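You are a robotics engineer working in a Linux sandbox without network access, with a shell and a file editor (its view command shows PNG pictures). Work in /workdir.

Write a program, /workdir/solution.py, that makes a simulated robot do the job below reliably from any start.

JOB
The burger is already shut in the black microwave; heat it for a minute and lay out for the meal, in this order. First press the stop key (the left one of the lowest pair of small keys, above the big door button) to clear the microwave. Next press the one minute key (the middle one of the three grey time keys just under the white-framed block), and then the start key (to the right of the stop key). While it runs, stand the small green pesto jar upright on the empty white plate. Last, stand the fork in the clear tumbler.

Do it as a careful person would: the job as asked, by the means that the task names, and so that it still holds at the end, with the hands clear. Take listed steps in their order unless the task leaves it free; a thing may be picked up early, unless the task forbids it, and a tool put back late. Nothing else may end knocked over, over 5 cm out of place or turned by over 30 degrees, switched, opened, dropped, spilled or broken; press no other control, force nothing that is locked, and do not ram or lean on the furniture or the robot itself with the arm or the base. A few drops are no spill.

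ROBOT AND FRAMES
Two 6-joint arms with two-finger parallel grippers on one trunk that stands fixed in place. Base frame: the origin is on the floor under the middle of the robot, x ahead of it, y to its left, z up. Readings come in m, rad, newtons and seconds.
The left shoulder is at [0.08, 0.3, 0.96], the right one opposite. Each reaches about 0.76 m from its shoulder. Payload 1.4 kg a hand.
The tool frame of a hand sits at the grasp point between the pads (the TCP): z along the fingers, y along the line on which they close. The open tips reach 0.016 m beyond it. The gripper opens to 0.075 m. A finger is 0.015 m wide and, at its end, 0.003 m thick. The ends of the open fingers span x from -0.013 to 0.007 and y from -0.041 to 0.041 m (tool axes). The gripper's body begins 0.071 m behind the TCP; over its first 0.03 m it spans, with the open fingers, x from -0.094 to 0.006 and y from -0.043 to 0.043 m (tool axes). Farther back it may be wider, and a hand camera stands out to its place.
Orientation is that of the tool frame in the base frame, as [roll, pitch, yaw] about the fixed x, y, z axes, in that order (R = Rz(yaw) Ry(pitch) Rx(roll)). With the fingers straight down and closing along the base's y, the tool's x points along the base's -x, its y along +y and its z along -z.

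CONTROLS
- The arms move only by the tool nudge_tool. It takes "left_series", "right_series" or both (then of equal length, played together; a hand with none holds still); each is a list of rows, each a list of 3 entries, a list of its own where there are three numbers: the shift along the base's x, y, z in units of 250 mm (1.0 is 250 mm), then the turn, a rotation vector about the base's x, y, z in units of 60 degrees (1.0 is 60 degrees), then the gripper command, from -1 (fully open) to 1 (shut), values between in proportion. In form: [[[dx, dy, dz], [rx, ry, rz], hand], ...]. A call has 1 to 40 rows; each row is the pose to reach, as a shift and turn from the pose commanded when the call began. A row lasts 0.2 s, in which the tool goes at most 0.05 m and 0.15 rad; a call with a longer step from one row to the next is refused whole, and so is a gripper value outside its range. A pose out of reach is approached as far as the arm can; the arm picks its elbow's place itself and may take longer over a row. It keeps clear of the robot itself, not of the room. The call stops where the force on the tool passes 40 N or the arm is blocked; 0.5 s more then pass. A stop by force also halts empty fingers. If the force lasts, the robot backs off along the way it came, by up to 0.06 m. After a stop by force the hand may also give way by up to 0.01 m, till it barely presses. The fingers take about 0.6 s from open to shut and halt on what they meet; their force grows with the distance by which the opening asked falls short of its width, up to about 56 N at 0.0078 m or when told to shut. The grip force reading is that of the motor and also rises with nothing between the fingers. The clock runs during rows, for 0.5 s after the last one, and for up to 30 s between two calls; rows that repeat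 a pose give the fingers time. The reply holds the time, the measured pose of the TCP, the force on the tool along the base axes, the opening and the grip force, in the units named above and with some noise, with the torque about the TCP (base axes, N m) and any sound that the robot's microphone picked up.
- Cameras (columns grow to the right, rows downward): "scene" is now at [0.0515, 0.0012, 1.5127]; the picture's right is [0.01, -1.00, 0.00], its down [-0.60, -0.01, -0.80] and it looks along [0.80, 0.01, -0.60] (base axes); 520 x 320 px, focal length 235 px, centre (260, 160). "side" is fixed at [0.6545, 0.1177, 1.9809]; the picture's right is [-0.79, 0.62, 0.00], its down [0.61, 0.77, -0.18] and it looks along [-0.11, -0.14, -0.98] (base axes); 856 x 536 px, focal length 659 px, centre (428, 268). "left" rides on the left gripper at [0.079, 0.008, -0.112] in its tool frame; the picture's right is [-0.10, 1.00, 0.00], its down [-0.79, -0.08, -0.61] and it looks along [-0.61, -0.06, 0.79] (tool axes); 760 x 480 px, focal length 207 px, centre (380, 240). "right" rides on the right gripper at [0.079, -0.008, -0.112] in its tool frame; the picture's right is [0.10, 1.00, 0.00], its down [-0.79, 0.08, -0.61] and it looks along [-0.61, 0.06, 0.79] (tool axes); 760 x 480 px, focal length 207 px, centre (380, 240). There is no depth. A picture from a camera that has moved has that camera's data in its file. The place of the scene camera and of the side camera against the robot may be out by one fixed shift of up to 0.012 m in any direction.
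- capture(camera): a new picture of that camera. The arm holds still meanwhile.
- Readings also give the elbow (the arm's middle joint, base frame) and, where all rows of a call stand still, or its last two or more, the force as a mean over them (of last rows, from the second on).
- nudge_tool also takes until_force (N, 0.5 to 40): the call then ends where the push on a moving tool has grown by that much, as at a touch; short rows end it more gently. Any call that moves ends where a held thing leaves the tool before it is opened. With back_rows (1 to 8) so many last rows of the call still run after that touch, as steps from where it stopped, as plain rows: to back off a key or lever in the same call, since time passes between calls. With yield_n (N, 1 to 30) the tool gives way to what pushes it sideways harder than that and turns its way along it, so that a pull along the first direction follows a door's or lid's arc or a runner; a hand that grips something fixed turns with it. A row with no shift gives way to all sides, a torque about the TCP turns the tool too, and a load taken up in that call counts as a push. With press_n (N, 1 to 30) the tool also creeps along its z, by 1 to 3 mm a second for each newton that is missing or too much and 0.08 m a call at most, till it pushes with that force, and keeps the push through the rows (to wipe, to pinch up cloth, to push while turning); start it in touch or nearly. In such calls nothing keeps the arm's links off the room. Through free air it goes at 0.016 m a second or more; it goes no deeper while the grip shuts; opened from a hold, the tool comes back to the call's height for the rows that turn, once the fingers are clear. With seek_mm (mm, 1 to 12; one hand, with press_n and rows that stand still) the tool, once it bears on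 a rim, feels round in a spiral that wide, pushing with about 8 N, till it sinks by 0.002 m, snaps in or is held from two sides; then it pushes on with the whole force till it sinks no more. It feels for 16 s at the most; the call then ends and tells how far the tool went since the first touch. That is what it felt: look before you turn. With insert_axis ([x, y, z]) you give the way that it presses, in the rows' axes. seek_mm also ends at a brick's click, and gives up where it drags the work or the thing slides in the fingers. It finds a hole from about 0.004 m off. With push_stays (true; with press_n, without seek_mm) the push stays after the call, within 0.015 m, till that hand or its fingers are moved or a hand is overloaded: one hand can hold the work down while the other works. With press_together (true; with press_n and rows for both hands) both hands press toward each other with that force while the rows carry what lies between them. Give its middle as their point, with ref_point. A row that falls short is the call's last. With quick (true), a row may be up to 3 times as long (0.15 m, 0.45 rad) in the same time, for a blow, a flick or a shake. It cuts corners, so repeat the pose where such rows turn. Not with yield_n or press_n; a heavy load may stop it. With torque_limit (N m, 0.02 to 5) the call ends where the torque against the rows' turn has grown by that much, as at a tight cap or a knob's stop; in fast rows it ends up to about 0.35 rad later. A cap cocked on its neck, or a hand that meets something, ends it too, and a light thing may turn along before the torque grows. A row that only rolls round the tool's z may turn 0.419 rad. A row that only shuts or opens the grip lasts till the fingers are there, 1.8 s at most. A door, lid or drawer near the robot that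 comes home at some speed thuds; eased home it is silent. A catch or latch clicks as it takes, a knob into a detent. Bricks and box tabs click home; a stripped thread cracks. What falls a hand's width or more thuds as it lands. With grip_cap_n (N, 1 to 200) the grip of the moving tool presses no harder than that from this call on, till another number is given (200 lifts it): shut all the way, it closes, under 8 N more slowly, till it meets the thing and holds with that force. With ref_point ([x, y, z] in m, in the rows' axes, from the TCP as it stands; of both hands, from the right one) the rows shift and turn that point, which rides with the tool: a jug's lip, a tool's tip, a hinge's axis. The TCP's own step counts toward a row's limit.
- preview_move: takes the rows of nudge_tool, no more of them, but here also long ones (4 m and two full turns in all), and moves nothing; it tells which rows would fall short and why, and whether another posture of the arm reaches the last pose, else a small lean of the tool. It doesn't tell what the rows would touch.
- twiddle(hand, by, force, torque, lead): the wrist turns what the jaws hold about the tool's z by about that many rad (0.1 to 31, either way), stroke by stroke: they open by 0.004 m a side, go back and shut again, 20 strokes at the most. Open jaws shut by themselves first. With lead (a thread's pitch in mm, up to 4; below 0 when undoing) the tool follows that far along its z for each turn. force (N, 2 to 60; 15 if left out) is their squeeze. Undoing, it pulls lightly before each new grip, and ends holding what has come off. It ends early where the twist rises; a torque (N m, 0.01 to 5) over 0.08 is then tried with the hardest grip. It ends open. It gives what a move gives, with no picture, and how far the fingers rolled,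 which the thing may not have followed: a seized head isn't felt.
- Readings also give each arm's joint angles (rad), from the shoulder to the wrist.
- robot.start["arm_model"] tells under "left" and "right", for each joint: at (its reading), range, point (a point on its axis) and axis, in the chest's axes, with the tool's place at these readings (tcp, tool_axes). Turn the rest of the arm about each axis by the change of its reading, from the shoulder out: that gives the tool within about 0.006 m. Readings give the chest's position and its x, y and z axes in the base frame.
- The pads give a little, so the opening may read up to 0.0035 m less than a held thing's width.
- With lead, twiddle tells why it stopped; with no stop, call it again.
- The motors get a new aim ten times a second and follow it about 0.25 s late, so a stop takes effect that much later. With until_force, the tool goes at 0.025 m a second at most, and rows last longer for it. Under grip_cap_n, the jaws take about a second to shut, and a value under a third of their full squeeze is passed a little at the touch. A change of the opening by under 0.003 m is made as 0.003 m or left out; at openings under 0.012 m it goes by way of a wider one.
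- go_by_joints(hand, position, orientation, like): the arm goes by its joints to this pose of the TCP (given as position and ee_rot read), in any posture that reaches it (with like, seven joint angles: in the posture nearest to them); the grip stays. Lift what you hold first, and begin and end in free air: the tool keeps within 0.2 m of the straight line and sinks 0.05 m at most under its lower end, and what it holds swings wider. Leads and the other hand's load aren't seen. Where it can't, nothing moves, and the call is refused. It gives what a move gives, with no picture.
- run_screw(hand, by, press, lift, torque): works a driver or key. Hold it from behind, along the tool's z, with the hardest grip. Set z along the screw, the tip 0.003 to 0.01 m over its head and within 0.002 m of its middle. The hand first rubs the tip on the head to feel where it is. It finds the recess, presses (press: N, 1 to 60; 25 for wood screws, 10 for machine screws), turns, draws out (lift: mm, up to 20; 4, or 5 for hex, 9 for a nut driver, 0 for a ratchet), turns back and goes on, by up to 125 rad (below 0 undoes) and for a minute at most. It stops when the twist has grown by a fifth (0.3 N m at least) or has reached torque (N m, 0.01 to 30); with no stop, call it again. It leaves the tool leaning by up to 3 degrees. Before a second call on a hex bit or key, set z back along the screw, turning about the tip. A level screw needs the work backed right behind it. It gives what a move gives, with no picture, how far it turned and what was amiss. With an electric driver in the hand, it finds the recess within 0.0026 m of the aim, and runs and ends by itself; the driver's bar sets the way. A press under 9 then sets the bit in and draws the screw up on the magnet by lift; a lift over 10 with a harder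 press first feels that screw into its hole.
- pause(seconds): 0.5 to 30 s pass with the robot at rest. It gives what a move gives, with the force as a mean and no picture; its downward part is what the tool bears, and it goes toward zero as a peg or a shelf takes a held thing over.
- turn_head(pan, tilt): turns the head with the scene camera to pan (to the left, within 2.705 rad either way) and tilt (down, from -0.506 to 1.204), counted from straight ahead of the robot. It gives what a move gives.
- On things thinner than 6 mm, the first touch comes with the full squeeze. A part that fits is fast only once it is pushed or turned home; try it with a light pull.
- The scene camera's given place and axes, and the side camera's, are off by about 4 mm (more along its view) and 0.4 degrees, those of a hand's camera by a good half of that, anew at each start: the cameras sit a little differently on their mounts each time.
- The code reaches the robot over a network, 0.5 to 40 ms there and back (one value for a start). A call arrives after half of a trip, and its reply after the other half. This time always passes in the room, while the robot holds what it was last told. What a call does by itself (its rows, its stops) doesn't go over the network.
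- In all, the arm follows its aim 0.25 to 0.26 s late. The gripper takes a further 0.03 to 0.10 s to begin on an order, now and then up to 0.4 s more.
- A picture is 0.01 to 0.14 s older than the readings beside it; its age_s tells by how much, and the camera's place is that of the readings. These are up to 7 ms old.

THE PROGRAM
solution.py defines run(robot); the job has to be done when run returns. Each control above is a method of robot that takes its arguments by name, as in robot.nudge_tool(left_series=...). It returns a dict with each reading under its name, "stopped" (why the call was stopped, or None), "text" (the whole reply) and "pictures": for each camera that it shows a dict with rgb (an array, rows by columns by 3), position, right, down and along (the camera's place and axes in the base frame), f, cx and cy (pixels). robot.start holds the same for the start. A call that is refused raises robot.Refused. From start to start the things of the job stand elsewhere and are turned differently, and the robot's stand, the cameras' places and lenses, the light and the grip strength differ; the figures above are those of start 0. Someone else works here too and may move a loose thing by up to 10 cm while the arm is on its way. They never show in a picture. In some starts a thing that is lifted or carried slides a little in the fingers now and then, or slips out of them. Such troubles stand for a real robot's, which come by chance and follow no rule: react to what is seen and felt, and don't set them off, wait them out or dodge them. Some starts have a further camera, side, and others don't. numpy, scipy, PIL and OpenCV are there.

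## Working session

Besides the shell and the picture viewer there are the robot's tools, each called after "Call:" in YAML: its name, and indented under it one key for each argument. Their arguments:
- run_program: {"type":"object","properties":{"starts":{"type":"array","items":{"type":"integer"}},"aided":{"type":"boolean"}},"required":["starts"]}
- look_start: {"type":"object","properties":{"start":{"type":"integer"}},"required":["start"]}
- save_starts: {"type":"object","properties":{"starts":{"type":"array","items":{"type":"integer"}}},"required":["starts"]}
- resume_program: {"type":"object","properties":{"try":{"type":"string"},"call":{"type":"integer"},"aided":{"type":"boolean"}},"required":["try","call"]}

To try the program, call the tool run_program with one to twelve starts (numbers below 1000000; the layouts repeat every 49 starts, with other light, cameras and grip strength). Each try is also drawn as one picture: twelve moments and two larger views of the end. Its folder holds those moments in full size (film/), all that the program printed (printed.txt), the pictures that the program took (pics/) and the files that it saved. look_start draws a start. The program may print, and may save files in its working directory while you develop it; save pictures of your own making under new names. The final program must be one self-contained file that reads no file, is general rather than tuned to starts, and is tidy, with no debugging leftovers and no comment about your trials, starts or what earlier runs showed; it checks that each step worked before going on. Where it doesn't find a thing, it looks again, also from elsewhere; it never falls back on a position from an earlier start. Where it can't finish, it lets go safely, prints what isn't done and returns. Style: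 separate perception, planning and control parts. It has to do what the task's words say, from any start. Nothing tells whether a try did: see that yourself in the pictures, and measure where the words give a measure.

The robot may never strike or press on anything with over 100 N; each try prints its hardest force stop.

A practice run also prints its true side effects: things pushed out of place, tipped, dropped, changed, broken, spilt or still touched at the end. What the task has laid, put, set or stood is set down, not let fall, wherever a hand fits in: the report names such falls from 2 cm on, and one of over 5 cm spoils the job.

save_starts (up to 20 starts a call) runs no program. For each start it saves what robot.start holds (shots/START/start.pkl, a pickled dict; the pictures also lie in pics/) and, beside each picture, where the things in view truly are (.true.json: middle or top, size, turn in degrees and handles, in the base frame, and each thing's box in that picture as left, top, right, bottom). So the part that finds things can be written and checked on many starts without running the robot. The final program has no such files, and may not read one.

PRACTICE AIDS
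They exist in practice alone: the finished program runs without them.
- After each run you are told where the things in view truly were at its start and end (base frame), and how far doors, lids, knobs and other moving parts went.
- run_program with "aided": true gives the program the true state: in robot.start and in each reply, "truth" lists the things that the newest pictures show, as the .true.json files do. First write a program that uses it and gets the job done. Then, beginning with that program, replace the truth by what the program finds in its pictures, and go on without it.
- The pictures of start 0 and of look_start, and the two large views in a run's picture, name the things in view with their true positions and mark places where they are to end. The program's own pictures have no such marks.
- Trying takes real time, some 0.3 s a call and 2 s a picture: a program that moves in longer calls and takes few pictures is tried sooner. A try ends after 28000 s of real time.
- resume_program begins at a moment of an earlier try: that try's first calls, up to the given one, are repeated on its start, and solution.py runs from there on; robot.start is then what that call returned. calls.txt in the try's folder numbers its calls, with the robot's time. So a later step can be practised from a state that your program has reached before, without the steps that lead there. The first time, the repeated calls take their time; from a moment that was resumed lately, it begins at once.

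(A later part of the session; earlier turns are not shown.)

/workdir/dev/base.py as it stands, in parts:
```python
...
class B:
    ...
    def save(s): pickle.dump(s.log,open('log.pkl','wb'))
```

Call:
run_program:
  starts: [0]
  aided: true

```text
start 0: the program ran to its end; ended at 43 s after 51 calls; force stops 0; side effects: none; picture: runs/004_start0/film.png
truly, at the start (base frame, m): stop key middle [0.804, -0.289, 0.976], slid to -0.0 (shut 0.0, open 0.001); one min key middle [0.798, -0.309, 1.046], slid to -0.0 (shut 0.0, open 0.001); start key middle [0.793, -0.327, 0.977], slid to -0.0 (shut 0.0, open 0.001); green pesto jar middle [0.568, -0.17, 0.943], turned 44.0 degrees; side plate middle [0.533, 0.007, 0.91], turned 175.0 degrees; fork middle [0.523, 0.346, 0.911], turned 0.0 degrees; tumbler middle [0.546, 0.201, 0.946], turned -136.0 degrees; lid middle [0.568, -0.17, 0.983], turned 44.0 degrees; top drawer middle [0.592, 0.467, 0.779], slid to 0.0 (shut 0.0, open 0.475); right cupboard door middle [0.394, -0.135, 0.51], turned to 0.0 degrees (shut 0.0, open 108.0); second drawer middle [0.592, 0.467, 0.635], slid to 0.0 (shut 0.0, open 0.475); pasta bag middle [0.714, -0.409, 0.962], turned -180.0 degrees
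truly, at the end (base frame, m): stop key middle [0.804, -0.289, 0.976], slid to -0.0 (shut 0.0, open 0.001); one min key middle [0.798, -0.309, 1.046], slid to -0.0 (shut 0.0, open 0.001); start key middle [0.793, -0.327, 0.977], slid to -0.0 (shut 0.0, open 0.001); green pesto jar middle [0.568, -0.17, 0.943], turned 44.0 degrees; side plate middle [0.533, 0.007, 0.91], turned 175.0 degrees; fork middle [0.523, 0.346, 0.911], turned 0.0 degrees; tumbler middle [0.546, 0.201, 0.946], turned -136.0 degrees; lid middle [0.568, -0.17, 0.983], turned 44.0 degrees; thaw by weight key middle [0.794, -0.324, 1.101], slid to -0.0 (shut 0.0, open 0.001); thaw by time key middle [0.802, -0.293, 1.101], slid to -0.0 (shut 0.0, open 0.001); baked potato key middle [0.798, -0.309, 1.081], slid to -0.0 (shut 0.0, open 0.001); pizza key middle [0.792, -0.329, 1.081], slid to -0.0 (shut 0.0, open 0.001); popcorn key middle [0.804, -0.289, 1.081], slid to -0.0 (shut 0.0, open 0.001); hot drink key middle [0.798, -0.309, 1.065], slid to -0.0 (shut 0.0, open 0.001); ready meal key middle [0.792, -0.329, 1.065], slid to -0.0 (shut 0.0, open 0.001); mixed vegetables key middle [0.804, -0.289, 1.065], slid to -0.0 (shut 0.0, open 0.001)
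truly, parts that move: stop key slides from 0 (shut) to 1 (open) mm: -0 at the start, -0 to -0 on the way, -0 at the end; one min key slides from 0 (shut) to 1 (open) mm: -0 at the start, -0 to -0 on the way, -0 at the end; start key slides from 0 (shut) to 1 (open) mm: -0 at the start, -0 to -0 on the way, -0 at the end; top drawer slides from 0 (shut) to 475 (open) mm: 0 at the start, 0 to 0 on the way, 0 at the end; right cupboard door turns from 0 (shut) to 108 (open) degrees: 0 at the start, 0 to 0 on the way, 0 at the end; second drawer slides from 0 (shut) to 475 (open) mm: 0 at the start, 0 to 0 on the way, 0 at the end; microwave wall switch turns from -10 (shut) to 10 (open) degrees: 10 at the start, 10 to 10 on the way, 10 at the end; thaw by time key slides from 0 (shut) to 1 (open) mm: -0 at the start, -0 to -0 on the way, -0 at the end
g [ 0.1 -0.5 -0.4] F [-15.6, -2.8, -3.2] None []
21.5 right err [  1.7441   0.3862 -11.4266] ang [-0.3  0.8 -0. ] F [4.8, 1.3, -0.4] None []
23.2 right err [ 3.4441 -0.6138  4.4734] ang [ 0.2 -0.2  0.6] F [7.3, 2.2, 1.9] None []
26.3 right err [-1.6559  0.0862 -3.7266] ang [-0.4  0.7  0.1] F [6.5, 1.9, 3.2] None []
27.4 right err [-4.4559 -0.0138  6.4734] ang [ 0.6 -1.   0.2] F [-11.2, -0.3, -5.3] None []
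28.1 right err [0.4441 0.1862 0.2734] ang [ 0.2  0.3 -0. ] F [-8.1, -1.0, -4.1] None []
29.0 right err [-0.0559  0.7862  3.2734] ang [-0.  -0.4 -0.1] F [3.8, 1.1, 2.0] None []
29.7 right err [ 0.9441 -0.8138 -1.8266] ang [-0.3 -0.  -0.3] F [6.3, 1.1, 4.6] None []
30.5 right err [-18.9559   5.1862   9.4734] ang [-0.2 -0.3 -0.2] F [-5.4, -1.1, -0.3] None []
31.2 right err [-17.7559   5.4862   4.9734] ang [-0.3 -0.  -0.2] F [-4.1, -0.3, -0.2] None []
32.9 right err [  4.0441  -2.1138 -10.9266] ang [-0.2  1.3  0.5] F [7.9, 2.1, 3.2] None []
36.0 right err [-0.8559  1.3862  1.1734] ang [ 0.2  1.  -0.2] F [4.8, -0.1, 1.7] None []
37.1 right err [-5.6559 -2.3138  3.2734] ang [ 0.3 -0.6 -0.4] F [-6.8, -0.3, -0.3] None []
37.9 right err [ 0.7441 -0.9138  0.8734] ang [-0.  -0.5 -0.2] F [-5.9, -0.6, -0.5] None []
38.8 right err [-1.2559  2.1862  4.8734] ang [ 0.2 -0.7  0.2] F [-11.1, 0.1, -1.7] None []
39.5 right err [ 1.3441  1.3862 -0.0266] ang [-0.1  0.1  0.1] F [-5.4, 0.8, -0.3] None []
40.2 right err [-0.6559 -0.0138 -0.1266] ang [-0.1  0.3  0. ] F [-6.5, 0.3, -0.7] None []
41.0 right err [ 1.1441 -0.4138  1.1734] ang [-0.1 -0.  -0. ] F [1.5, -0.3, 0.6] None []
42.7 right err [ 6.2441 -2.5138 -4.9266] ang [-0.2  0.3  0.2] F [5.9, -0.9, 0.8] None []
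clock: 42.7
left_position: [0.3122, 0.2614, 1.1054]
left_ee_rot: [-3.077, 0.325, 2.934]
left_wrist_force: [-0.5, -0.9, -2.3]
left_wrist_torque: [0.02, 0.01, -0.01]
left_gripper_width: 0.0751
left_grasp_force: 0.0
left_joint angles: [0.105, -0.068, 0.0, 1.367, 1.527, 1.473, -0.098]
left_elbow: [0.0621, 0.3, 1.2229]
right_position: [0.5952, -0.2502, 1.1244]
right_ee_rot: [1.787, -0.166, 1.257]
right_wrist_force: [5.9, -0.9, 0.8]
right_wrist_torque: [-0.02, -0.08, 0.03]
right_gripper_width: 0.0
right_grasp_force: 37.4
right_joint angles: [0.145, 0.117, 0.0, 1.906, -0.22, 1.983, 1.834]
right_elbow: [0.1099, -0.2931, 1.2219]
right joints allow a turn about the tool's z of: [0.175, -3.84]
chest position: [-0.0002, -0.0, 0.9599]
chest axes: [[1.0, 0.0, 0.0], [0.0, 1.0, 0.0], [0.0, 0.0, 1.0]]
head pan, tilt: [-0.002, 0.848]
```

```bash
cd /workdir/runs/004_start0; ls . pics film; head -70 printed.txt; cat calls.txt
```

```text
.:
calls.txt
film
film.png
log.pkl
pics
printed.txt
solution.py

film:
00_0s.png
01_4s.png
02_7s.png
03_7s.png
04_12s.png
05_13s.png
06_18s.png
07_26s.png
08_33s.png
09_33s.png
10_39s.png
11_43s.png

pics:
000_left.json
000_left.png
000_right.json
000_right.png
000_scene.json
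000_scene.png
000_side.json
000_side.png
004_scene.json
004_scene.png
006_right.json
006_right.png
007_side.json
007_side.png
008_scene.json
008_scene.png
010_left.json
010_left.png
013_left.json
013_left.png
014_side.json
014_side.png
015_scene.json
015_scene.png
021_right.json
021_right.png
024_right.json
024_right.png
027_right.json
027_right.png
028_side.json
028_side.png
034_right.json
034_right.png
037_right.json
037_right.png
040_right.json
040_right.png
041_side.json
041_side.png
047_right.json
047_right.png
051_right.json
051_right.png
054_right.json
054_right.png
055_side.json
055_side.png
<class 'list'>
1.6 left err [  0.3  -2.1 -68.1] ang None F [-2.7, -0.8, -3.0] None []
3.1 right err [  1.   -0.3 -67.8] ang None F [-1.9, 0.3, -2.9] None []
clock: 3.1
left_position: [0.3004, 0.298, 1.0319]
left_ee_rot: [-3.136, -0.003, 3.135]
left_wrist_force: [-3.1, -0.5, -2.1]
left_wrist_torque: [0.04, -0.02, 0.01]
left_gripper_width: 0.0751
left_grasp_force: 0.1
left_joint angles: [0.005, 0.068, 0.0, 1.55, 1.529, 1.566, -0.003]
left_elbow: [0.0981, 0.3001, 1.2231]
right_position: [0.301, -0.3003, 1.0322]
right_ee_rot: [-3.134, -0.004, -3.141]
right_wrist_force: [-1.9, 0.3, -2.9]
right_wrist_torque: [0.02, -0.03, 0.03]
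right_gripper_width: 0.0751
right_grasp_force: 0.1
right_joint angles: [0.002, 0.07, 0.0, 1.545, 1.531, 1.578, 0.003]
right_elbow: [0.0989, -0.3, 1.2232]
right hand out of reach, approached as far as the arm can: row 5 (row 5: joint 4 at its end (1 is at the shoulder); short by 0.03 m and 0.0 rad)
right joints allow a turn about the tool's z of: [1.92, -1.92]
chest position: [-0.0002, -0.0, 0.9599]
chest axes: [[1.0, 0.0, 0.0], [0.0, 1.0, 0.0], [0.0, 0.0, 1.0]]
head pan, tilt: [0.012, 0.648]
['stopped', 'text', 'clock', 'left_position', 'left_ee_rot', 'left_wrist_force', 'left_wrist_torque', 'left_gripper_width', 'left_grasp_force', 'left_joint angles', 'left_elbow', 'right_position', 'right_ee_rot', 'right_wrist_force', 'right_wrist_torque', 'right_gripper_width', 'right_grasp_force', 'right_joint angles', 'right_elbow', 'right hand out of reach, approached as far as the arm can', "right joints allow a turn about the tool's z of", 'chest position', 'chest axes', 'head pan, tilt', 'truth', 'pictures']
clock: 4.2
left_position: [0.3004, 0.298, 1.0319]
left_ee_rot: [-3.136, -0.003, 3.135]
left_wrist_force: [-2.4, -0.7, -1.7]
left_wrist_torque: [-0.01, 0.0, -0.01]
left_gripper_width: 0.0751
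left_grasp_force: 0.2
left_joint angles: [0.005, 0.068, 0.0, 1.548, 1.529, 1.566, -0.003]
left_elbow: [0.0981, 0.3001, 1.2231]
right_position: [0.3011, -0.3003, 1.0323]
right_ee_rot: [-3.134, -0.004, -3.141]
right_wrist_force: [-2.3, -0.4, -2.5]
right_wrist_torque: [-0.02, -0.02, 0.02]
right_gripper_width: 0.0751
right_grasp_force: 0.0
right_joint angles: [0.003, 0.07, 0.0, 1.545, 1.531, 1.578, 0.003]
right_elbow: [0.0989, -0.3, 1.2232]
chest position: [-0.0002, -0.0, 0.9599]
chest axes: [[1.0, 0.0, 0.0], [0.0, 1.0, 0.0], [0.0, 0.0, 1.0]]
head pan, tilt: [-0.002, 0.848]
taken
['stopped', 'text', 'taken', 'truth', 'pictures']
6.9 right err [ 0.1 -1.7  2.8] ang [ 0.6 -0.5  0.2] F [-1.0, -1.3, 1.1] None []
9.5 left err [ 1.   2.9 -1.8] ang [0.2 0.6 0.8] F [0.6, 1.0, -0.4] None []
12.5 right err [-0.1  0.8  0.9] ang [ 0.4 -0.2 -0. ] F [0.7, 0.5, 0.3] None []
14.7 left err [ 11.8 -39.    4.7] ang [ -4.6  -8.  -12.9] F [-2.1, -0.8, -3.0] None []
16.4 right err [-3.8559  0.5862 -2.6266] ang [-0.4  0.8  0.7] F [-7.8, -2.7, -2.5] None []
17.5 right err [0.4441 0.8862 6.5734] ang [ 0.2 -1.1 -1.1] F [-9.3, -2.9, -2.0] None []
18.2 right err [ 2.2441 -0.0138  1.8734] ang [ 0.  -0.4  0.2] F [-0.8, 1.0, 2.8] None []
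19.3 right err [-1.4559 -0.6138  1.1734] ang [-0.   0.   0.2] F [-3.4, -0.6, 1.4] None []
20.1 right err [ 0.5441 -0.8138 -6.1266] ang [-0.2  0.7  0.1] F [-7.7, -1.7, -1.4] None []
20.8 right err [1.4441 1.4862 4.8734] ang [ 0.1 -0.5 -0.4] F [-15.6, -2.8, -3.2] None []
21.5 right err [  1.7441   0.3862 -11.4266] ang [-0.3  0.8 -0. ] F [4.8, 1.3, -0.4] None []
23.2 right err [ 3.4441 -0.6138  4.4734] ang [ 0.2 -0.2  0.6] F [7.3, 2.2, 1.9] None []
26.3 right err [-1.6559  0.0862 -3.7266] ang [-0.4  0.7  0.1] F [6.5, 1.9, 3.2] None []
27.4 right err [-4.4559 -0.0138  6.4734] ang [ 0.6 -1.   0.2] F [-11.2, -0.3, -5.3] None []
28.1 right err [0.4441 0.1862 0.2734] ang [ 0.2  0.3 -0. ] F [-8.1, -1.0, -4.1] None []
29.0 right err [-0.0559  0.7862  3.2734] ang [-0.  -0.4 -0.1] F [3.8, 1.1, 2.0] None []
29.7 right err [ 0.9441 -0.8138 -1.8266] ang [-0.3 -0.  -0.3] F [6.3, 1.1, 4.6] None []
30.5 right err [-18.9559   5.1862   9.4734] ang [-0.2 -0.3 -0.2] F [-5.4, -1.1, -0.3] None []
31.2 right err [-17.7559   5.4862   4.9734] ang [-0.3 -0.  -0.2] F [-4.1, -0.3, -0.2] None []
32.9 right err [  4.0441  -2.1138 -10.9266] ang [-0.2  1.3  0.5] F [7.9, 2.1, 3.2] None []
36.0 right err [-0.8559  1.3862  1.1734] ang [ 0.2  1.  -0.2] F [4.8, -0.1, 1.7] None []
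37.1 right err [-5.6559 -2.3138  3.2734] ang [ 0.3 -0.6 -0.4] F [-6.8, -0.3, -0.3] None []
1 1.6 s nudge_tool
2 3.1 s nudge_tool
3 4.2 s turn_head
4 4.2 s capture
5 6.9 s nudge_tool
6 6.9 s capture
7 7.0 s capture
8 7.0 s capture
9 9.5 s nudge_tool
10 9.5 s capture
11 12.5 s nudge_tool
12 12.5 s capture
13 12.5 s capture
14 12.5 s capture
15 14.7 s nudge_tool
16 16.4 s nudge_tool
17 17.5 s nudge_tool
18 18.2 s nudge_tool
19 18.2 s capture
20 19.3 s nudge_tool
21 20.1 s nudge_tool
22 20.1 s capture
23 20.8 s nudge_tool
24 21.5 s nudge_tool
25 21.5 s capture
26 21.6 s capture
27 23.2 s nudge_tool
28 26.3 s nudge_tool
29 27.4 s nudge_tool
30 28.1 s nudge_tool
31 28.1 s capture
32 29.0 s nudge_tool
33 29.7 s nudge_tool
34 29.7 s capture
35 30.5 s nudge_tool
36 31.2 s nudge_tool
37 31.2 s capture
38 31.2 s capture
39 32.9 s nudge_tool
40 36.0 s nudge_tool
41 37.1 s nudge_tool
42 37.9 s nudge_tool
43 37.9 s capture
44 38.8 s nudge_tool
45 39.5 s nudge_tool
46 39.5 s capture
47 40.2 s nudge_tool
48 41.0 s nudge_tool
49 41.1 s capture
50 41.1 s capture
51 42.7 s nudge_tool
```

View /workdir/runs/004_start0/film.png

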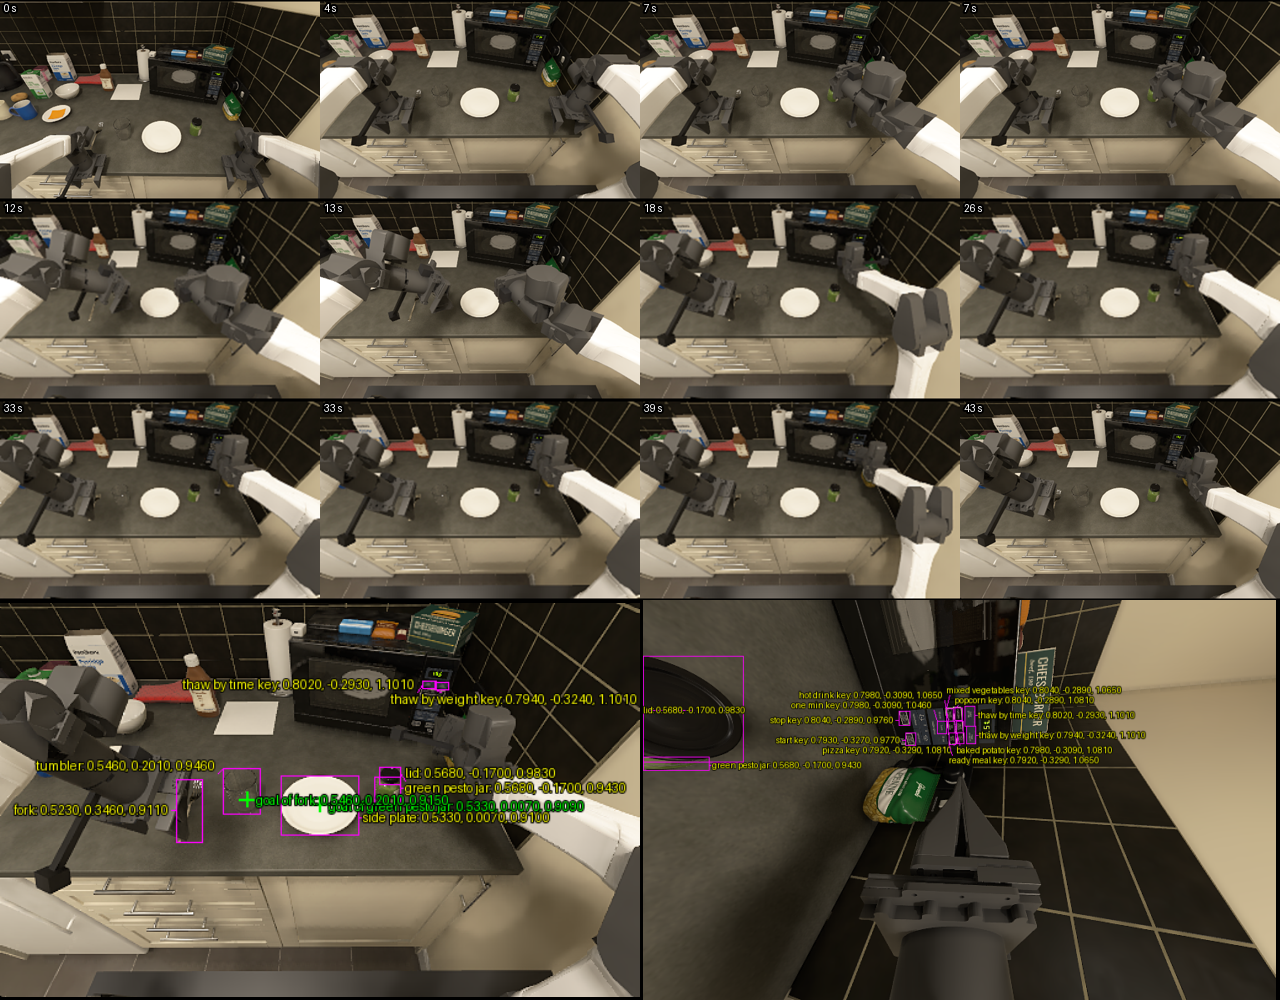

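```bash
cd /workdir; cat > dev/mont.py <<'E'
import sys
from PIL import Image
def mont(files,out,cols=2,scale=1,crop=None,gamma=1):
    ims=[Image.open(f).convert('RGB') if isinstance(f,str) else Image.fromarray(f) for f in files]
    if crop: ims=[i.crop(crop) for i in ims]
    if gamma!=1: ims=[i.point(lambda v:255*(v/255)**gamma) for i in ims]
    ims=[i.resize((int(i.width*scale),int(i.height*scale)),Image.BICUBIC) for i in ims]
    w=max(i.width for i in ims);h=max(i.height for i in ims)
    W=Image.new('RGB',(w*cols,h*((len(ims)+cols-1)//cols)))
    for k,i in enumerate(ims): W.paste(i,(w*(k%cols),h*(k//cols)))
    W.save(out)
E
cd dev; python3 -c "
from mont import *
P='../runs/004_start0/pics/'
mont([P+x+'.png' for x in ['021_right','027_right','040_right','054_right','010_left','013_left']],'../m1.png',gamma=0.7)"
```

```text
(no output)
```

View /workdir/m1.png

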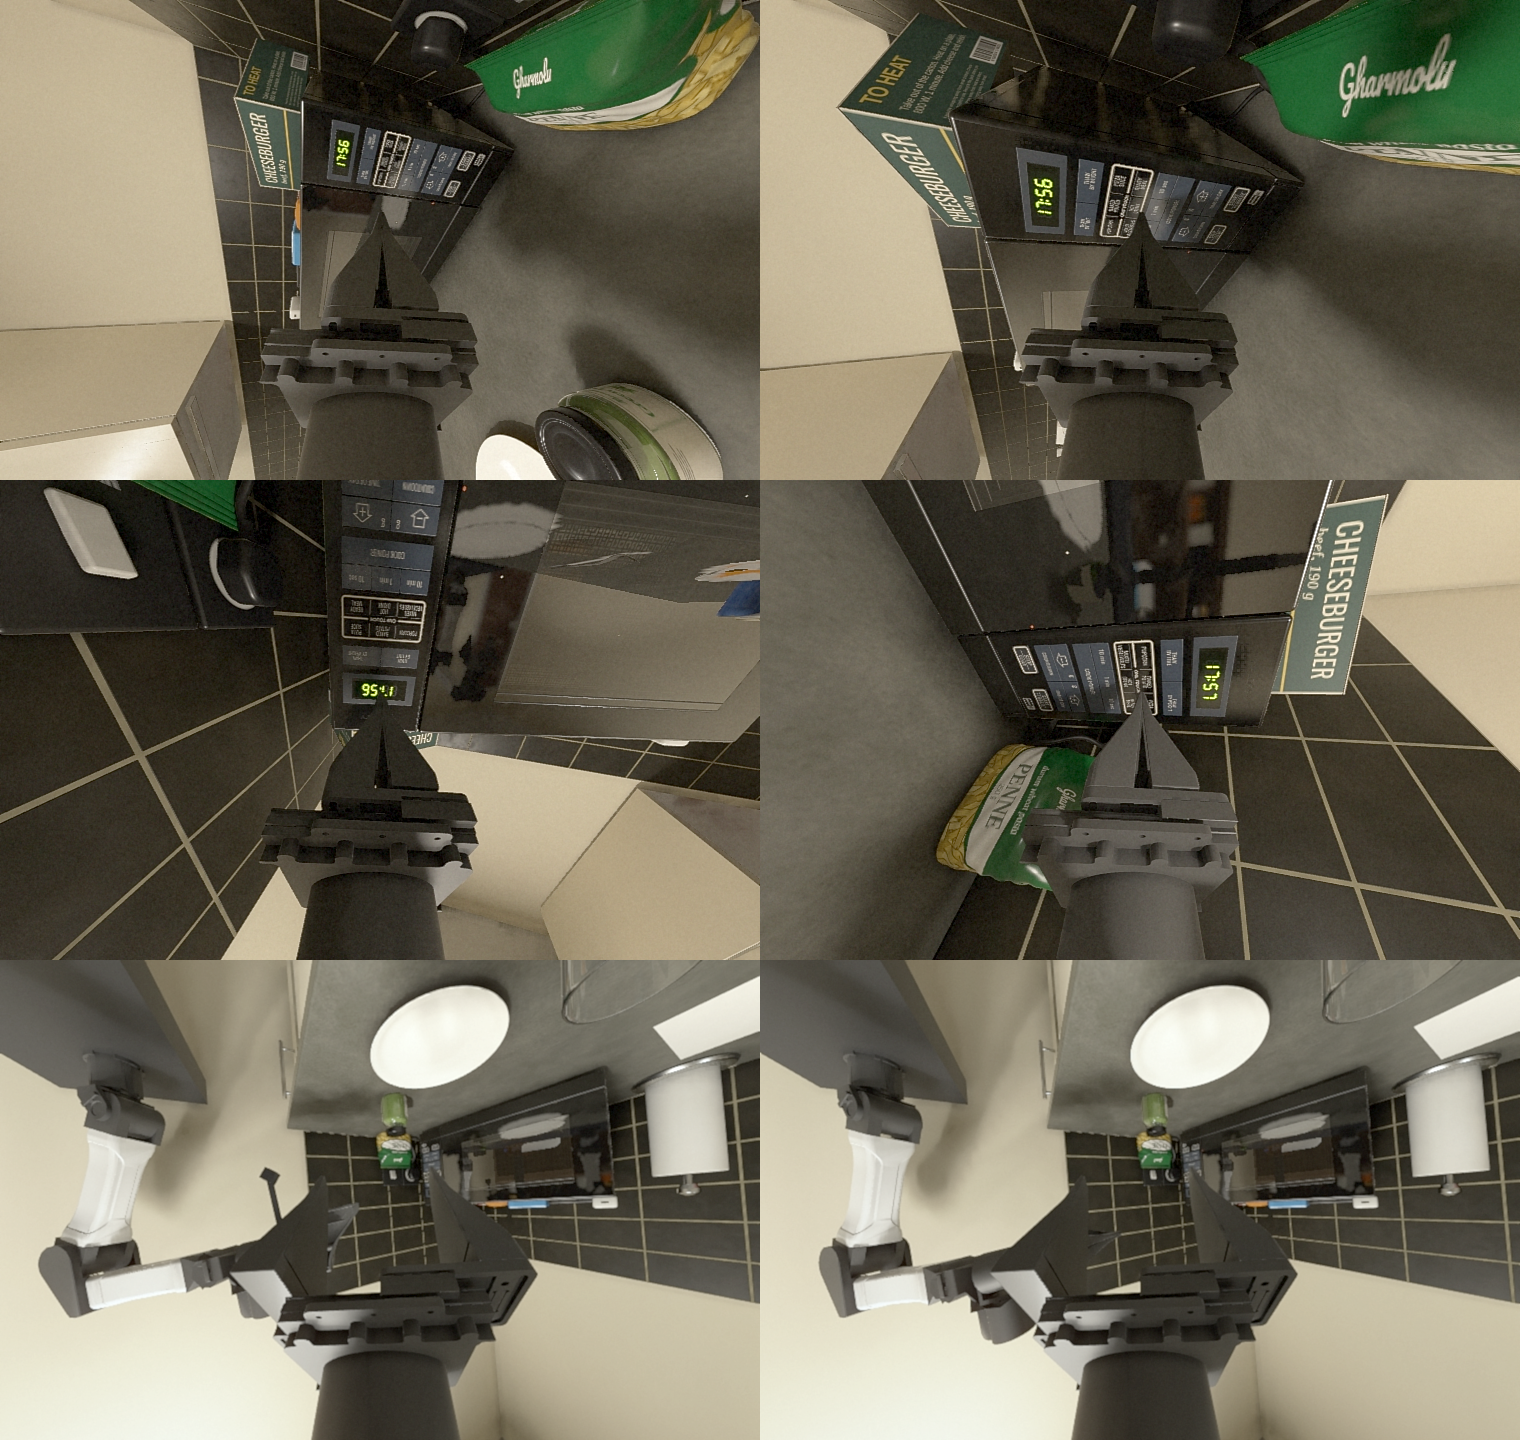

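```bash
cd /workdir/dev; cat > ut.py <<'E'
import json,cv2,numpy as np,pickle,glob
from PIL import Image
from scipy.spatial.transform import Rotation as Rot
np.set_printoptions(precision=4,suppress=True,linewidth=160)
def load(f):
    f=f.replace('.png','')
    d=json.load(open(f+'.json')); d={k:np.array(v) if isinstance(v,list) else v for k,v in d.items()}
    d['rgb']=np.array(Image.open(f+'.png').convert('RGB')); return d
def proj(c,P):
    q=(P-c['position'])@np.array([c['right'],c['down'],c['along']]).T
    return q[...,:2]/q[...,2:]*c['f']+[c['cx'],c['cy']]
def rect(c,o,U,V,ur,vr,res):
    u,v=np.meshgrid(np.arange(*ur,res),np.arange(*vr,res))
    p=proj(c,o+u[...,None]*U+v[...,None]*V).astype(np.float32)-0.5
    return cv2.remap(c['rgb'],p[...,0],p[...,1],cv2.INTER_CUBIC)
E
python3 - <<'E'
from ut import *
from mont import mont
P='../runs/004_start0/pics/'
o=np.array([0.796,-0.308,1.046]);U=np.array([-.28,-.96,0]);V=np.array([0,0,-1.])
ims=[rect(load(P+x),o,U,V,(-.07,.07),(-.15,.16),0.0004) for x in ['021_right','024_right','027_right','034_right','040_right','047_right','051_right','054_right']]
mont(ims,'../m1.png',cols=4,gamma=0.7)
E
```

```text
(no output)
```

View /workdir/m1.png

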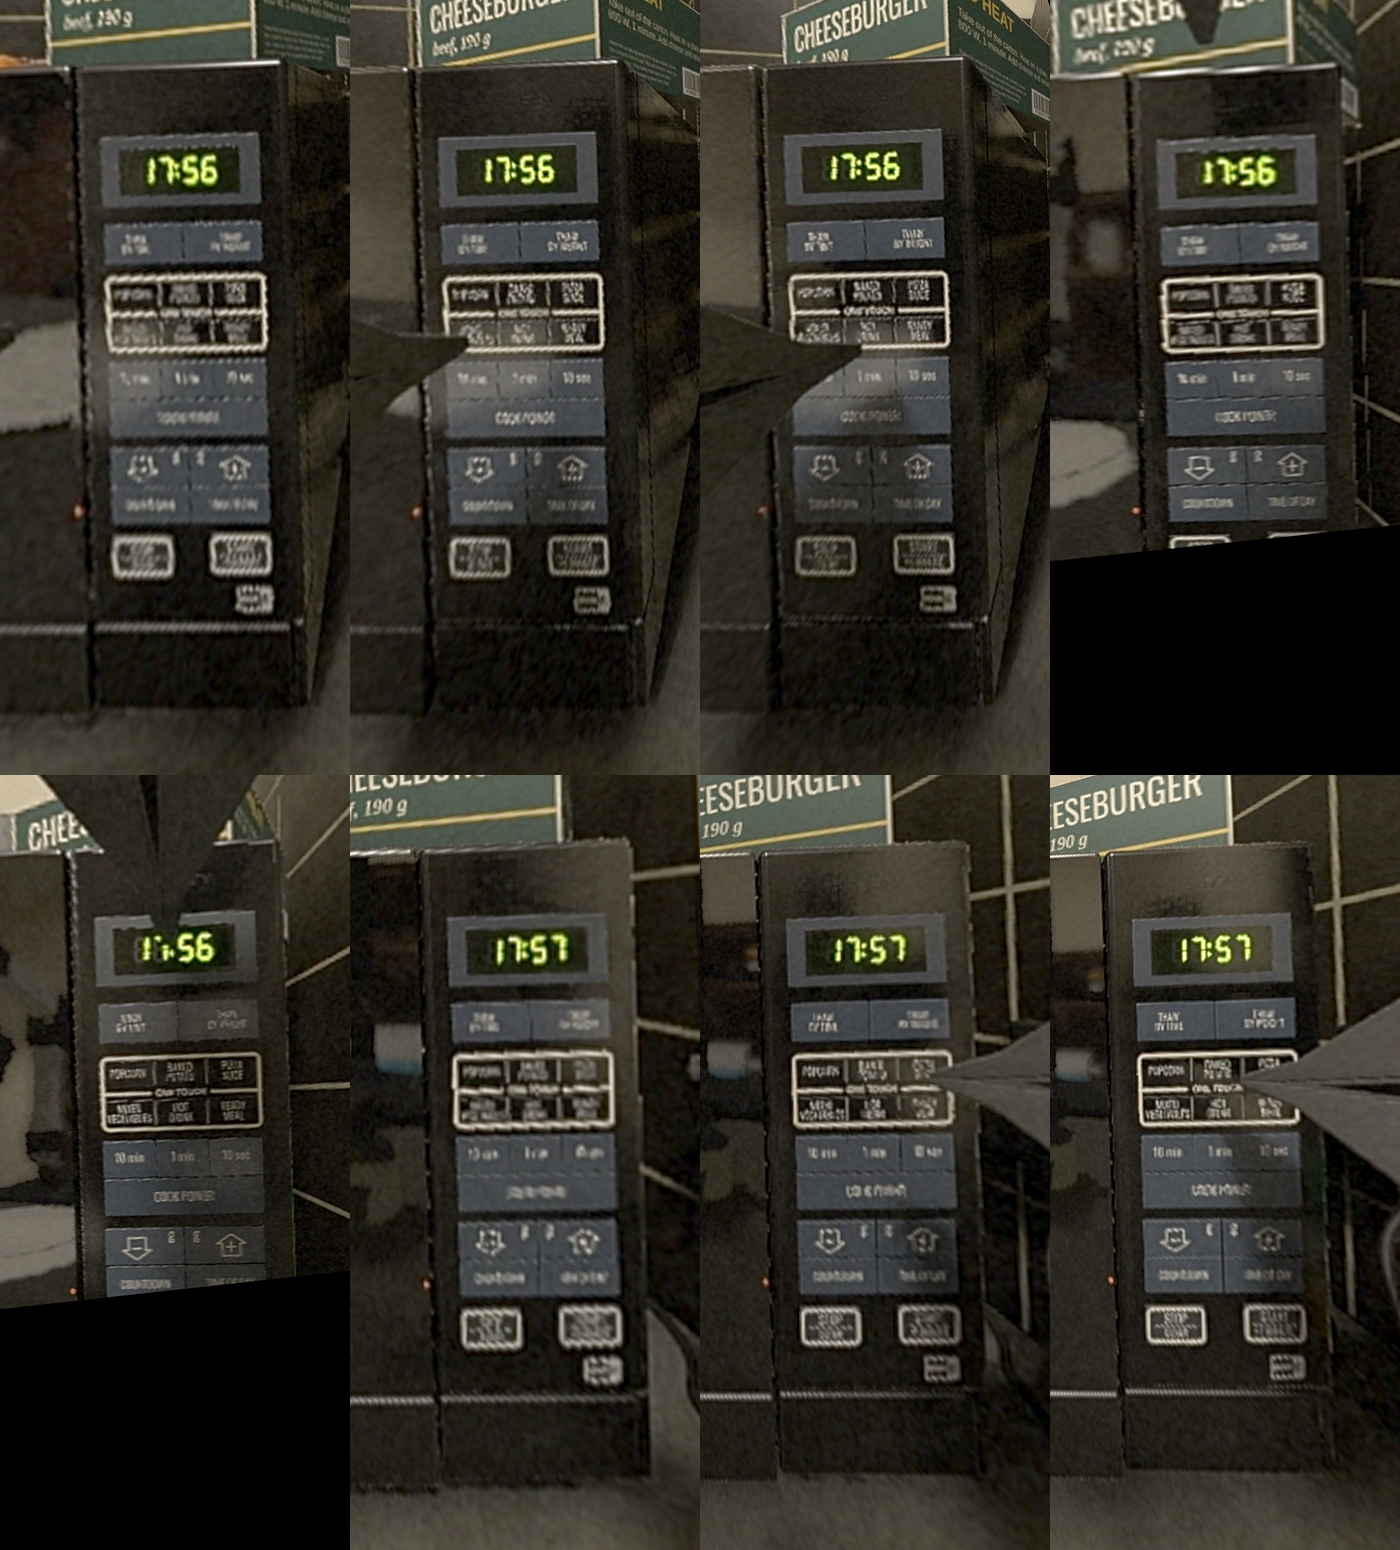

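```bash
cd /workdir; cat > dev/base.py <<'E'
import numpy as np, pickle, time
from scipy.spatial.transform import Rotation as Rot
def rot(v): return Rot.from_rotvec(v).as_matrix()
def tool(yaw,pitch,roll):
    R0=np.array([[0,0,1],[0,1,0],[-1,0,0.]])
    return rot([0,0,np.radians(yaw)])@rot([0,np.radians(pitch),0])@R0@rot([0,0,np.radians(roll)])
np.set_printoptions(precision=1,suppress=True,linewidth=160)
class B:
    def __init__(s,robot):
        s.r=robot; s.last=robot.start; s.g={'left':-1,'right':-1}; s.log=[]
        s.cmd={h:s.pose(h) for h in s.g}
    def pose(s,h):
        return np.array(s.last[h+'_position']),Rot.from_euler('xyz',s.last[h+'_ee_rot']).as_matrix()
    def show(s,h,tag=''):
        a,A=s.pose(h); p,R=s.cmd[h]
        extra=[l for l in s.last['text'].split('\n') if not l.startswith(('left_','right_','chest','head','clock','right joints','left joints'))]
        print('%.1f'%s.last['clock'],tag,h,'pos',a*1000,'err',(a-p)*1000,'ang',np.degrees(Rot.from_matrix(A@R.T).as_rotvec()),'F',s.last[h+'_wrist_force'],'w',s.last[h+'_gripper_width'],s.last['stopped'],extra)
    def move(s,h,p,R=None,g=None,step=0.04,hold=0,tag='',**kw):
        p0,R0=s.cmd[h]
        if R is None: R=R0
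        if p is None: p=p0
        if g is not None: s.g[h]=g
        d=np.array(p)-p0; w=Rot.from_matrix(R@R0.T).as_rotvec()
        n=int(max(1,np.ceil(np.linalg.norm(d)/step),np.ceil(np.linalg.norm(w)/0.14)))
        rows=[[list(d*(i+1)/n/0.25),list(w*(i+1)/n/np.radians(60)),s.g[h]] for i in range(n)]
        rows+= [rows[-1]]*hold
        s.last=s.r.nudge_tool(**{h+'_series':rows},**kw)
        s.cmd[h]=(np.array(p),R)
        s.show(h,tag)
        if s.last['stopped']: s.cmd[h]=s.pose(h)
        return s.last
    def by(s,h,d,**kw): return s.move(h,s.cmd[h][0]+d,**kw)
    def pause(s,h,t=0.5):
        s.last=s.r.pause(seconds=t); s.show(h,'pause')
    def cap(s,c,tag=''):
        r=s.r.capture(camera=c); s.log.append((tag,c,r,s.last)); print('cap',c,tag); return r
    def save(s): pickle.dump(s.log,open('log.pkl','wb'))
E
cat dev/base.py > solution.py; cat >> solution.py <<'E'
def run(robot):
    b=B(robot); h='right'
    b.move(h,[0.30,-.3,1.02],g=1)
    b.move(h,[0.45,-.25,1.15],tool(-10,40,20))
    n=np.array([.96,-.28,0]); u=np.array([-.28,-.96,0]); z=np.array([0,0,1.])
    R=tool(-22,20,95); tip=0.016*R[:,2]
    keys={'stop':[0.802, -0.289, 0.976],'min':[0.796,-0.308,1.046],'start':[0.791, -0.327, 0.977]}
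    b.move(h,keys['min']-0.12*n+0.03*z-tip,R)
    for i in range(3): b.pause(h)
    b.cap(h)
    b.move(h,keys['min']-0.03*n-tip,R)
    for i in range(4): b.pause(h)
    b.cap(h)
    for d in (z,z,z,-z,-z,-z,-z,-z,-z,z,z,z,u,u,u,-u,-u,-u):
        b.by(h,0.002*d,hold=3,tag=str(d))
    for i in range(5): b.by(h,0.004*n,hold=3,tag='n')
    for i in range(5): b.by(h,-0.004*n,hold=3,tag='-n')
    for k in keys:
        b.move(h,keys[k]-0.025*n-tip,R,hold=4,tag=k)
        b.move(h,keys[k]-0.012*n-tip,R,hold=4,step=0.004)
        b.by(h,(keys[k]-0.012*n-tip-b.pose(h)[0])*[0,1,1],hold=4,tag='corr')
        b.cap(h,k)
        for i in range(8):
            r=b.by(h,0.003*n,hold=1,tag='in')
            if 'sound' in r['text'] or 'beep' in r['text']: break
        b.cap(h,k+' pressed'); b.cap('side')
        b.by(h,-0.035*n,step=0.02,tag='out')
        b.cap(h,k+' after')
    b.pause(h,3); b.cap(h)
    b.pause(h,30); b.pause(h,30); b.cap(h)
    b.save()
E
```

```text
(no output)
```

Call:
run_program:
  starts: [0]
  aided: true

```text
start 0: the program ran to its end; ended at 157 s after 94 calls; force stops 0; side effects: key power was pressed out of turn; pasta bag is still touched; picture: runs/005_start0/film.png
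truly, at the start (base frame, m): stop key middle [0.804, -0.289, 0.976], slid to -0.0 (shut 0.0, open 0.001); one min key middle [0.798, -0.309, 1.046], slid to -0.0 (shut 0.0, open 0.001); start key middle [0.793, -0.327, 0.977], slid to -0.0 (shut 0.0, open 0.001); green pesto jar middle [0.568, -0.17, 0.943], turned 44.0 degrees; side plate middle [0.533, 0.007, 0.91], turned 175.0 degrees; fork middle [0.523, 0.346, 0.911], turned 0.0 degrees; tumbler middle [0.546, 0.201, 0.946], turned -136.0 degrees; lid middle [0.568, -0.17, 0.983], turned 44.0 degrees; top drawer middle [0.592, 0.467, 0.779], slid to 0.0 (shut 0.0, open 0.475); right cupboard door middle [0.394, -0.135, 0.51], turned to 0.0 degrees (shut 0.0, open 108.0); second drawer middle [0.592, 0.467, 0.635], slid to 0.0 (shut 0.0, open 0.475); pasta bag middle [0.714, -0.409, 0.962], turned -180.0 degrees
truly, at the end (base frame, m): stop key middle [0.804, -0.289, 0.976], slid to -0.0 (shut 0.0, open 0.001); one min key middle [0.798, -0.309, 1.046], slid to -0.0 (shut 0.0, open 0.001); start key middle [0.793, -0.327, 0.977], slid to -0.0 (shut 0.0, open 0.001); green pesto jar middle [0.568, -0.17, 0.943], turned 44.0 degrees; side plate middle [0.533, 0.007, 0.91], turned 175.0 degrees; fork middle [0.523, 0.346, 0.911], turned 0.0 degrees; tumbler middle [0.546, 0.201, 0.946], turned -136.0 degrees; time of day key middle [0.794, -0.324, 0.997], slid to -0.0 (shut 0.0, open 0.001); weight up key middle [0.794, -0.324, 1.012], slid to -0.0 (shut 0.0, open 0.001); countdown key middle [0.802, -0.293, 0.997], slid to -0.0 (shut 0.0, open 0.001); door release button middle [0.802, -0.308, 0.93], slid to -0.0 (shut 0.0, open 0.007); weight down key middle [0.802, -0.293, 1.012], slid to -0.0 (shut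 0.0, open 0.001); cook power key middle [0.798, -0.309, 1.031], slid to -0.0 (shut 0.0, open 0.001); ten sec key middle [0.792, -0.329, 1.046], slid to -0.0 (shut 0.0, open 0.001); ten min key middle [0.804, -0.288, 1.046], slid to -0.0 (shut 0.0, open 0.001); ready meal key middle [0.792, -0.329, 1.065], slid to -0.0 (shut 0.0, open 0.001)
truly, parts that move: stop key slides from 0 (shut) to 1 (open) mm: -0 at the start, -0 to 0.8 on the way, -0 at the end; one min key slides from 0 (shut) to 1 (open) mm: -0 at the start, -0 to 0.8 on the way, -0 at the end; start key slides from 0 (shut) to 1 (open) mm: -0 at the start, -0 to 0.7 on the way, -0 at the end; top drawer slides from 0 (shut) to 475 (open) mm: 0 at the start, 0 to 0 on the way, 0 at the end; right cupboard door turns from 0 (shut) to 108 (open) degrees: 0 at the start, 0 to 0 on the way, 0 at the end; second drawer slides from 0 (shut) to 475 (open) mm: 0 at the start, 0 to 0 on the way, 0 at the end; microwave wall switch turns from -10 (shut) to 10 (open) degrees: 10 at the start, 10 to 10 on the way, 10 at the end; thaw by weight key slides from 0 (shut) to 1 (open) mm: -0 at the start, -0 to -0 on the way, -0 at the end
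4.8 in right pos [ 782.9 -301.4 1050.6] err [-2.   4.   5.7] ang [ 0.3 -0.3  0.2] F [-9.3, -0.1, -0.5] w 0.0 None ['heard: click']
75.8 in right pos [ 784.3 -299.9 1047.7] err [-3.5  6.4  2.8] ang [0.4 0.6 0.8] F [-12.0, 1.0, -1.7] w 0.0 None []
76.7 in right pos [ 785.4 -297.9 1044.5] err [-5.3  9.2 -0.4] ang [0.4 1.7 1.6] F [-11.2, 0.5, -1.3] w 0.0 None []
77.6 in right pos [ 785.9 -296.3 1040.3] err [-7.7 11.6 -4.6] ang [0.2 2.9 1.9] F [-13.3, 1.2, -0.5] w 0.0 None ['heard: click']
cap right min pressed
cap side 
78.5 out right pos [ 761.6 -296.6 1033.7] err [  1.6   1.5 -11.2] ang [0.  1.1 0.4] F [12.0, 0.1, 1.5] w 0.0 None []
cap right min after
80.3 start right pos [ 754.1 -311.   989.6] err [1.  3.4 7.1] ang [ 0.2 -0.9 -0.1] F [2.2, 1.4, 1.0] w 0.0 None []
82.4  right pos [ 764.7 -313.6  988.8] err [-0.8  4.4  6.3] ang [ 0.3 -0.9 -0.1] F [-8.1, 1.4, 0.8] w 0.0 None []
83.9 corr right pos [ 765.2 -318.2  986.9] err [-0.3  4.2 10.8] ang [ 0.3 -0.9 -0.1] F [-3.4, 0.7, 0.8] w 0.0 None []
cap right start
84.8 in right pos [ 767.8 -318.4  985.1] err [-0.6  4.9  9. ] ang [ 0.3 -1.   0. ] F [-8.7, 1.5, 0.9] w 0.0 None []
85.7 in right pos [ 771.  -318.6  986.4] err [-0.3  5.5 10.3] ang [ 0.2 -1.2  0. ] F [-8.2, 0.5, 1.2] w 0.0 None []
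86.6 in right pos [ 774.4 -319.4  987.1] err [ 0.2  5.5 11. ] ang [ 0.2 -1.3 -0.1] F [-8.9, 1.7, 0.5] w 0.0 None []
87.5 in right pos [ 776.6 -320.1  986. ] err [-0.5  5.7  9.9] ang [ 0.1 -1.1  0. ] F [-8.7, 0.3, 1.1] w 0.0 None []
88.5 in right pos [ 778.6 -319.2  986.9] err [-1.3  7.4 10.8] ang [ 0.3 -0.8  0.4] F [-11.9, 0.8, 0.7] w 0.0 None []
89.4 in right pos [ 780.2 -316.4  984.5] err [-2.6 11.1  8.4] ang [0.5 0.  1.3] F [-14.4, 1.4, 1.7] w 0.0 None ['heard: click']
90.3 in right pos [ 781.2 -313.3  976.7] err [-4.5 15.   0.6] ang [0.4 1.5 2. ] F [-14.2, 1.3, 0.9] w 0.0 None []
91.2 in right pos [ 782.2 -310.7  972.9] err [-6.4 18.4 -3.2] ang [0.3 2.5 2.8] F [-16.5, 2.6, 0.9] w 0.0 None []
cap right start pressed
cap side 
92.2 out right pos [ 756.1 -314.9  968.7] err [ 1.1  4.4 -7.4] ang [0.  0.4 0.8] F [9.7, 0.2, 0.8] w 0.0 None []
cap right start after
95.7 pause right pos [ 756.1 -314.6  968.7] err [ 1.1  4.7 -7.4] ang [0.  0.4 0.8] F [7.2, -0.2, -1.1] w 0.0 None []
cap right 
126.2 pause right pos [ 755.4 -314.3  970. ] err [ 0.4  5.  -6.1] ang [0.1 0.2 0.8] F [4.6, 0.1, -0.3] w 0.0 None []
156.7 pause right pos [ 755.3 -314.8  971.2] err [ 0.3  4.5 -4.9] ang [0.  0.1 0.8] F [3.3, 0.1, 0.8] w 0.0 None []
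cap right
```

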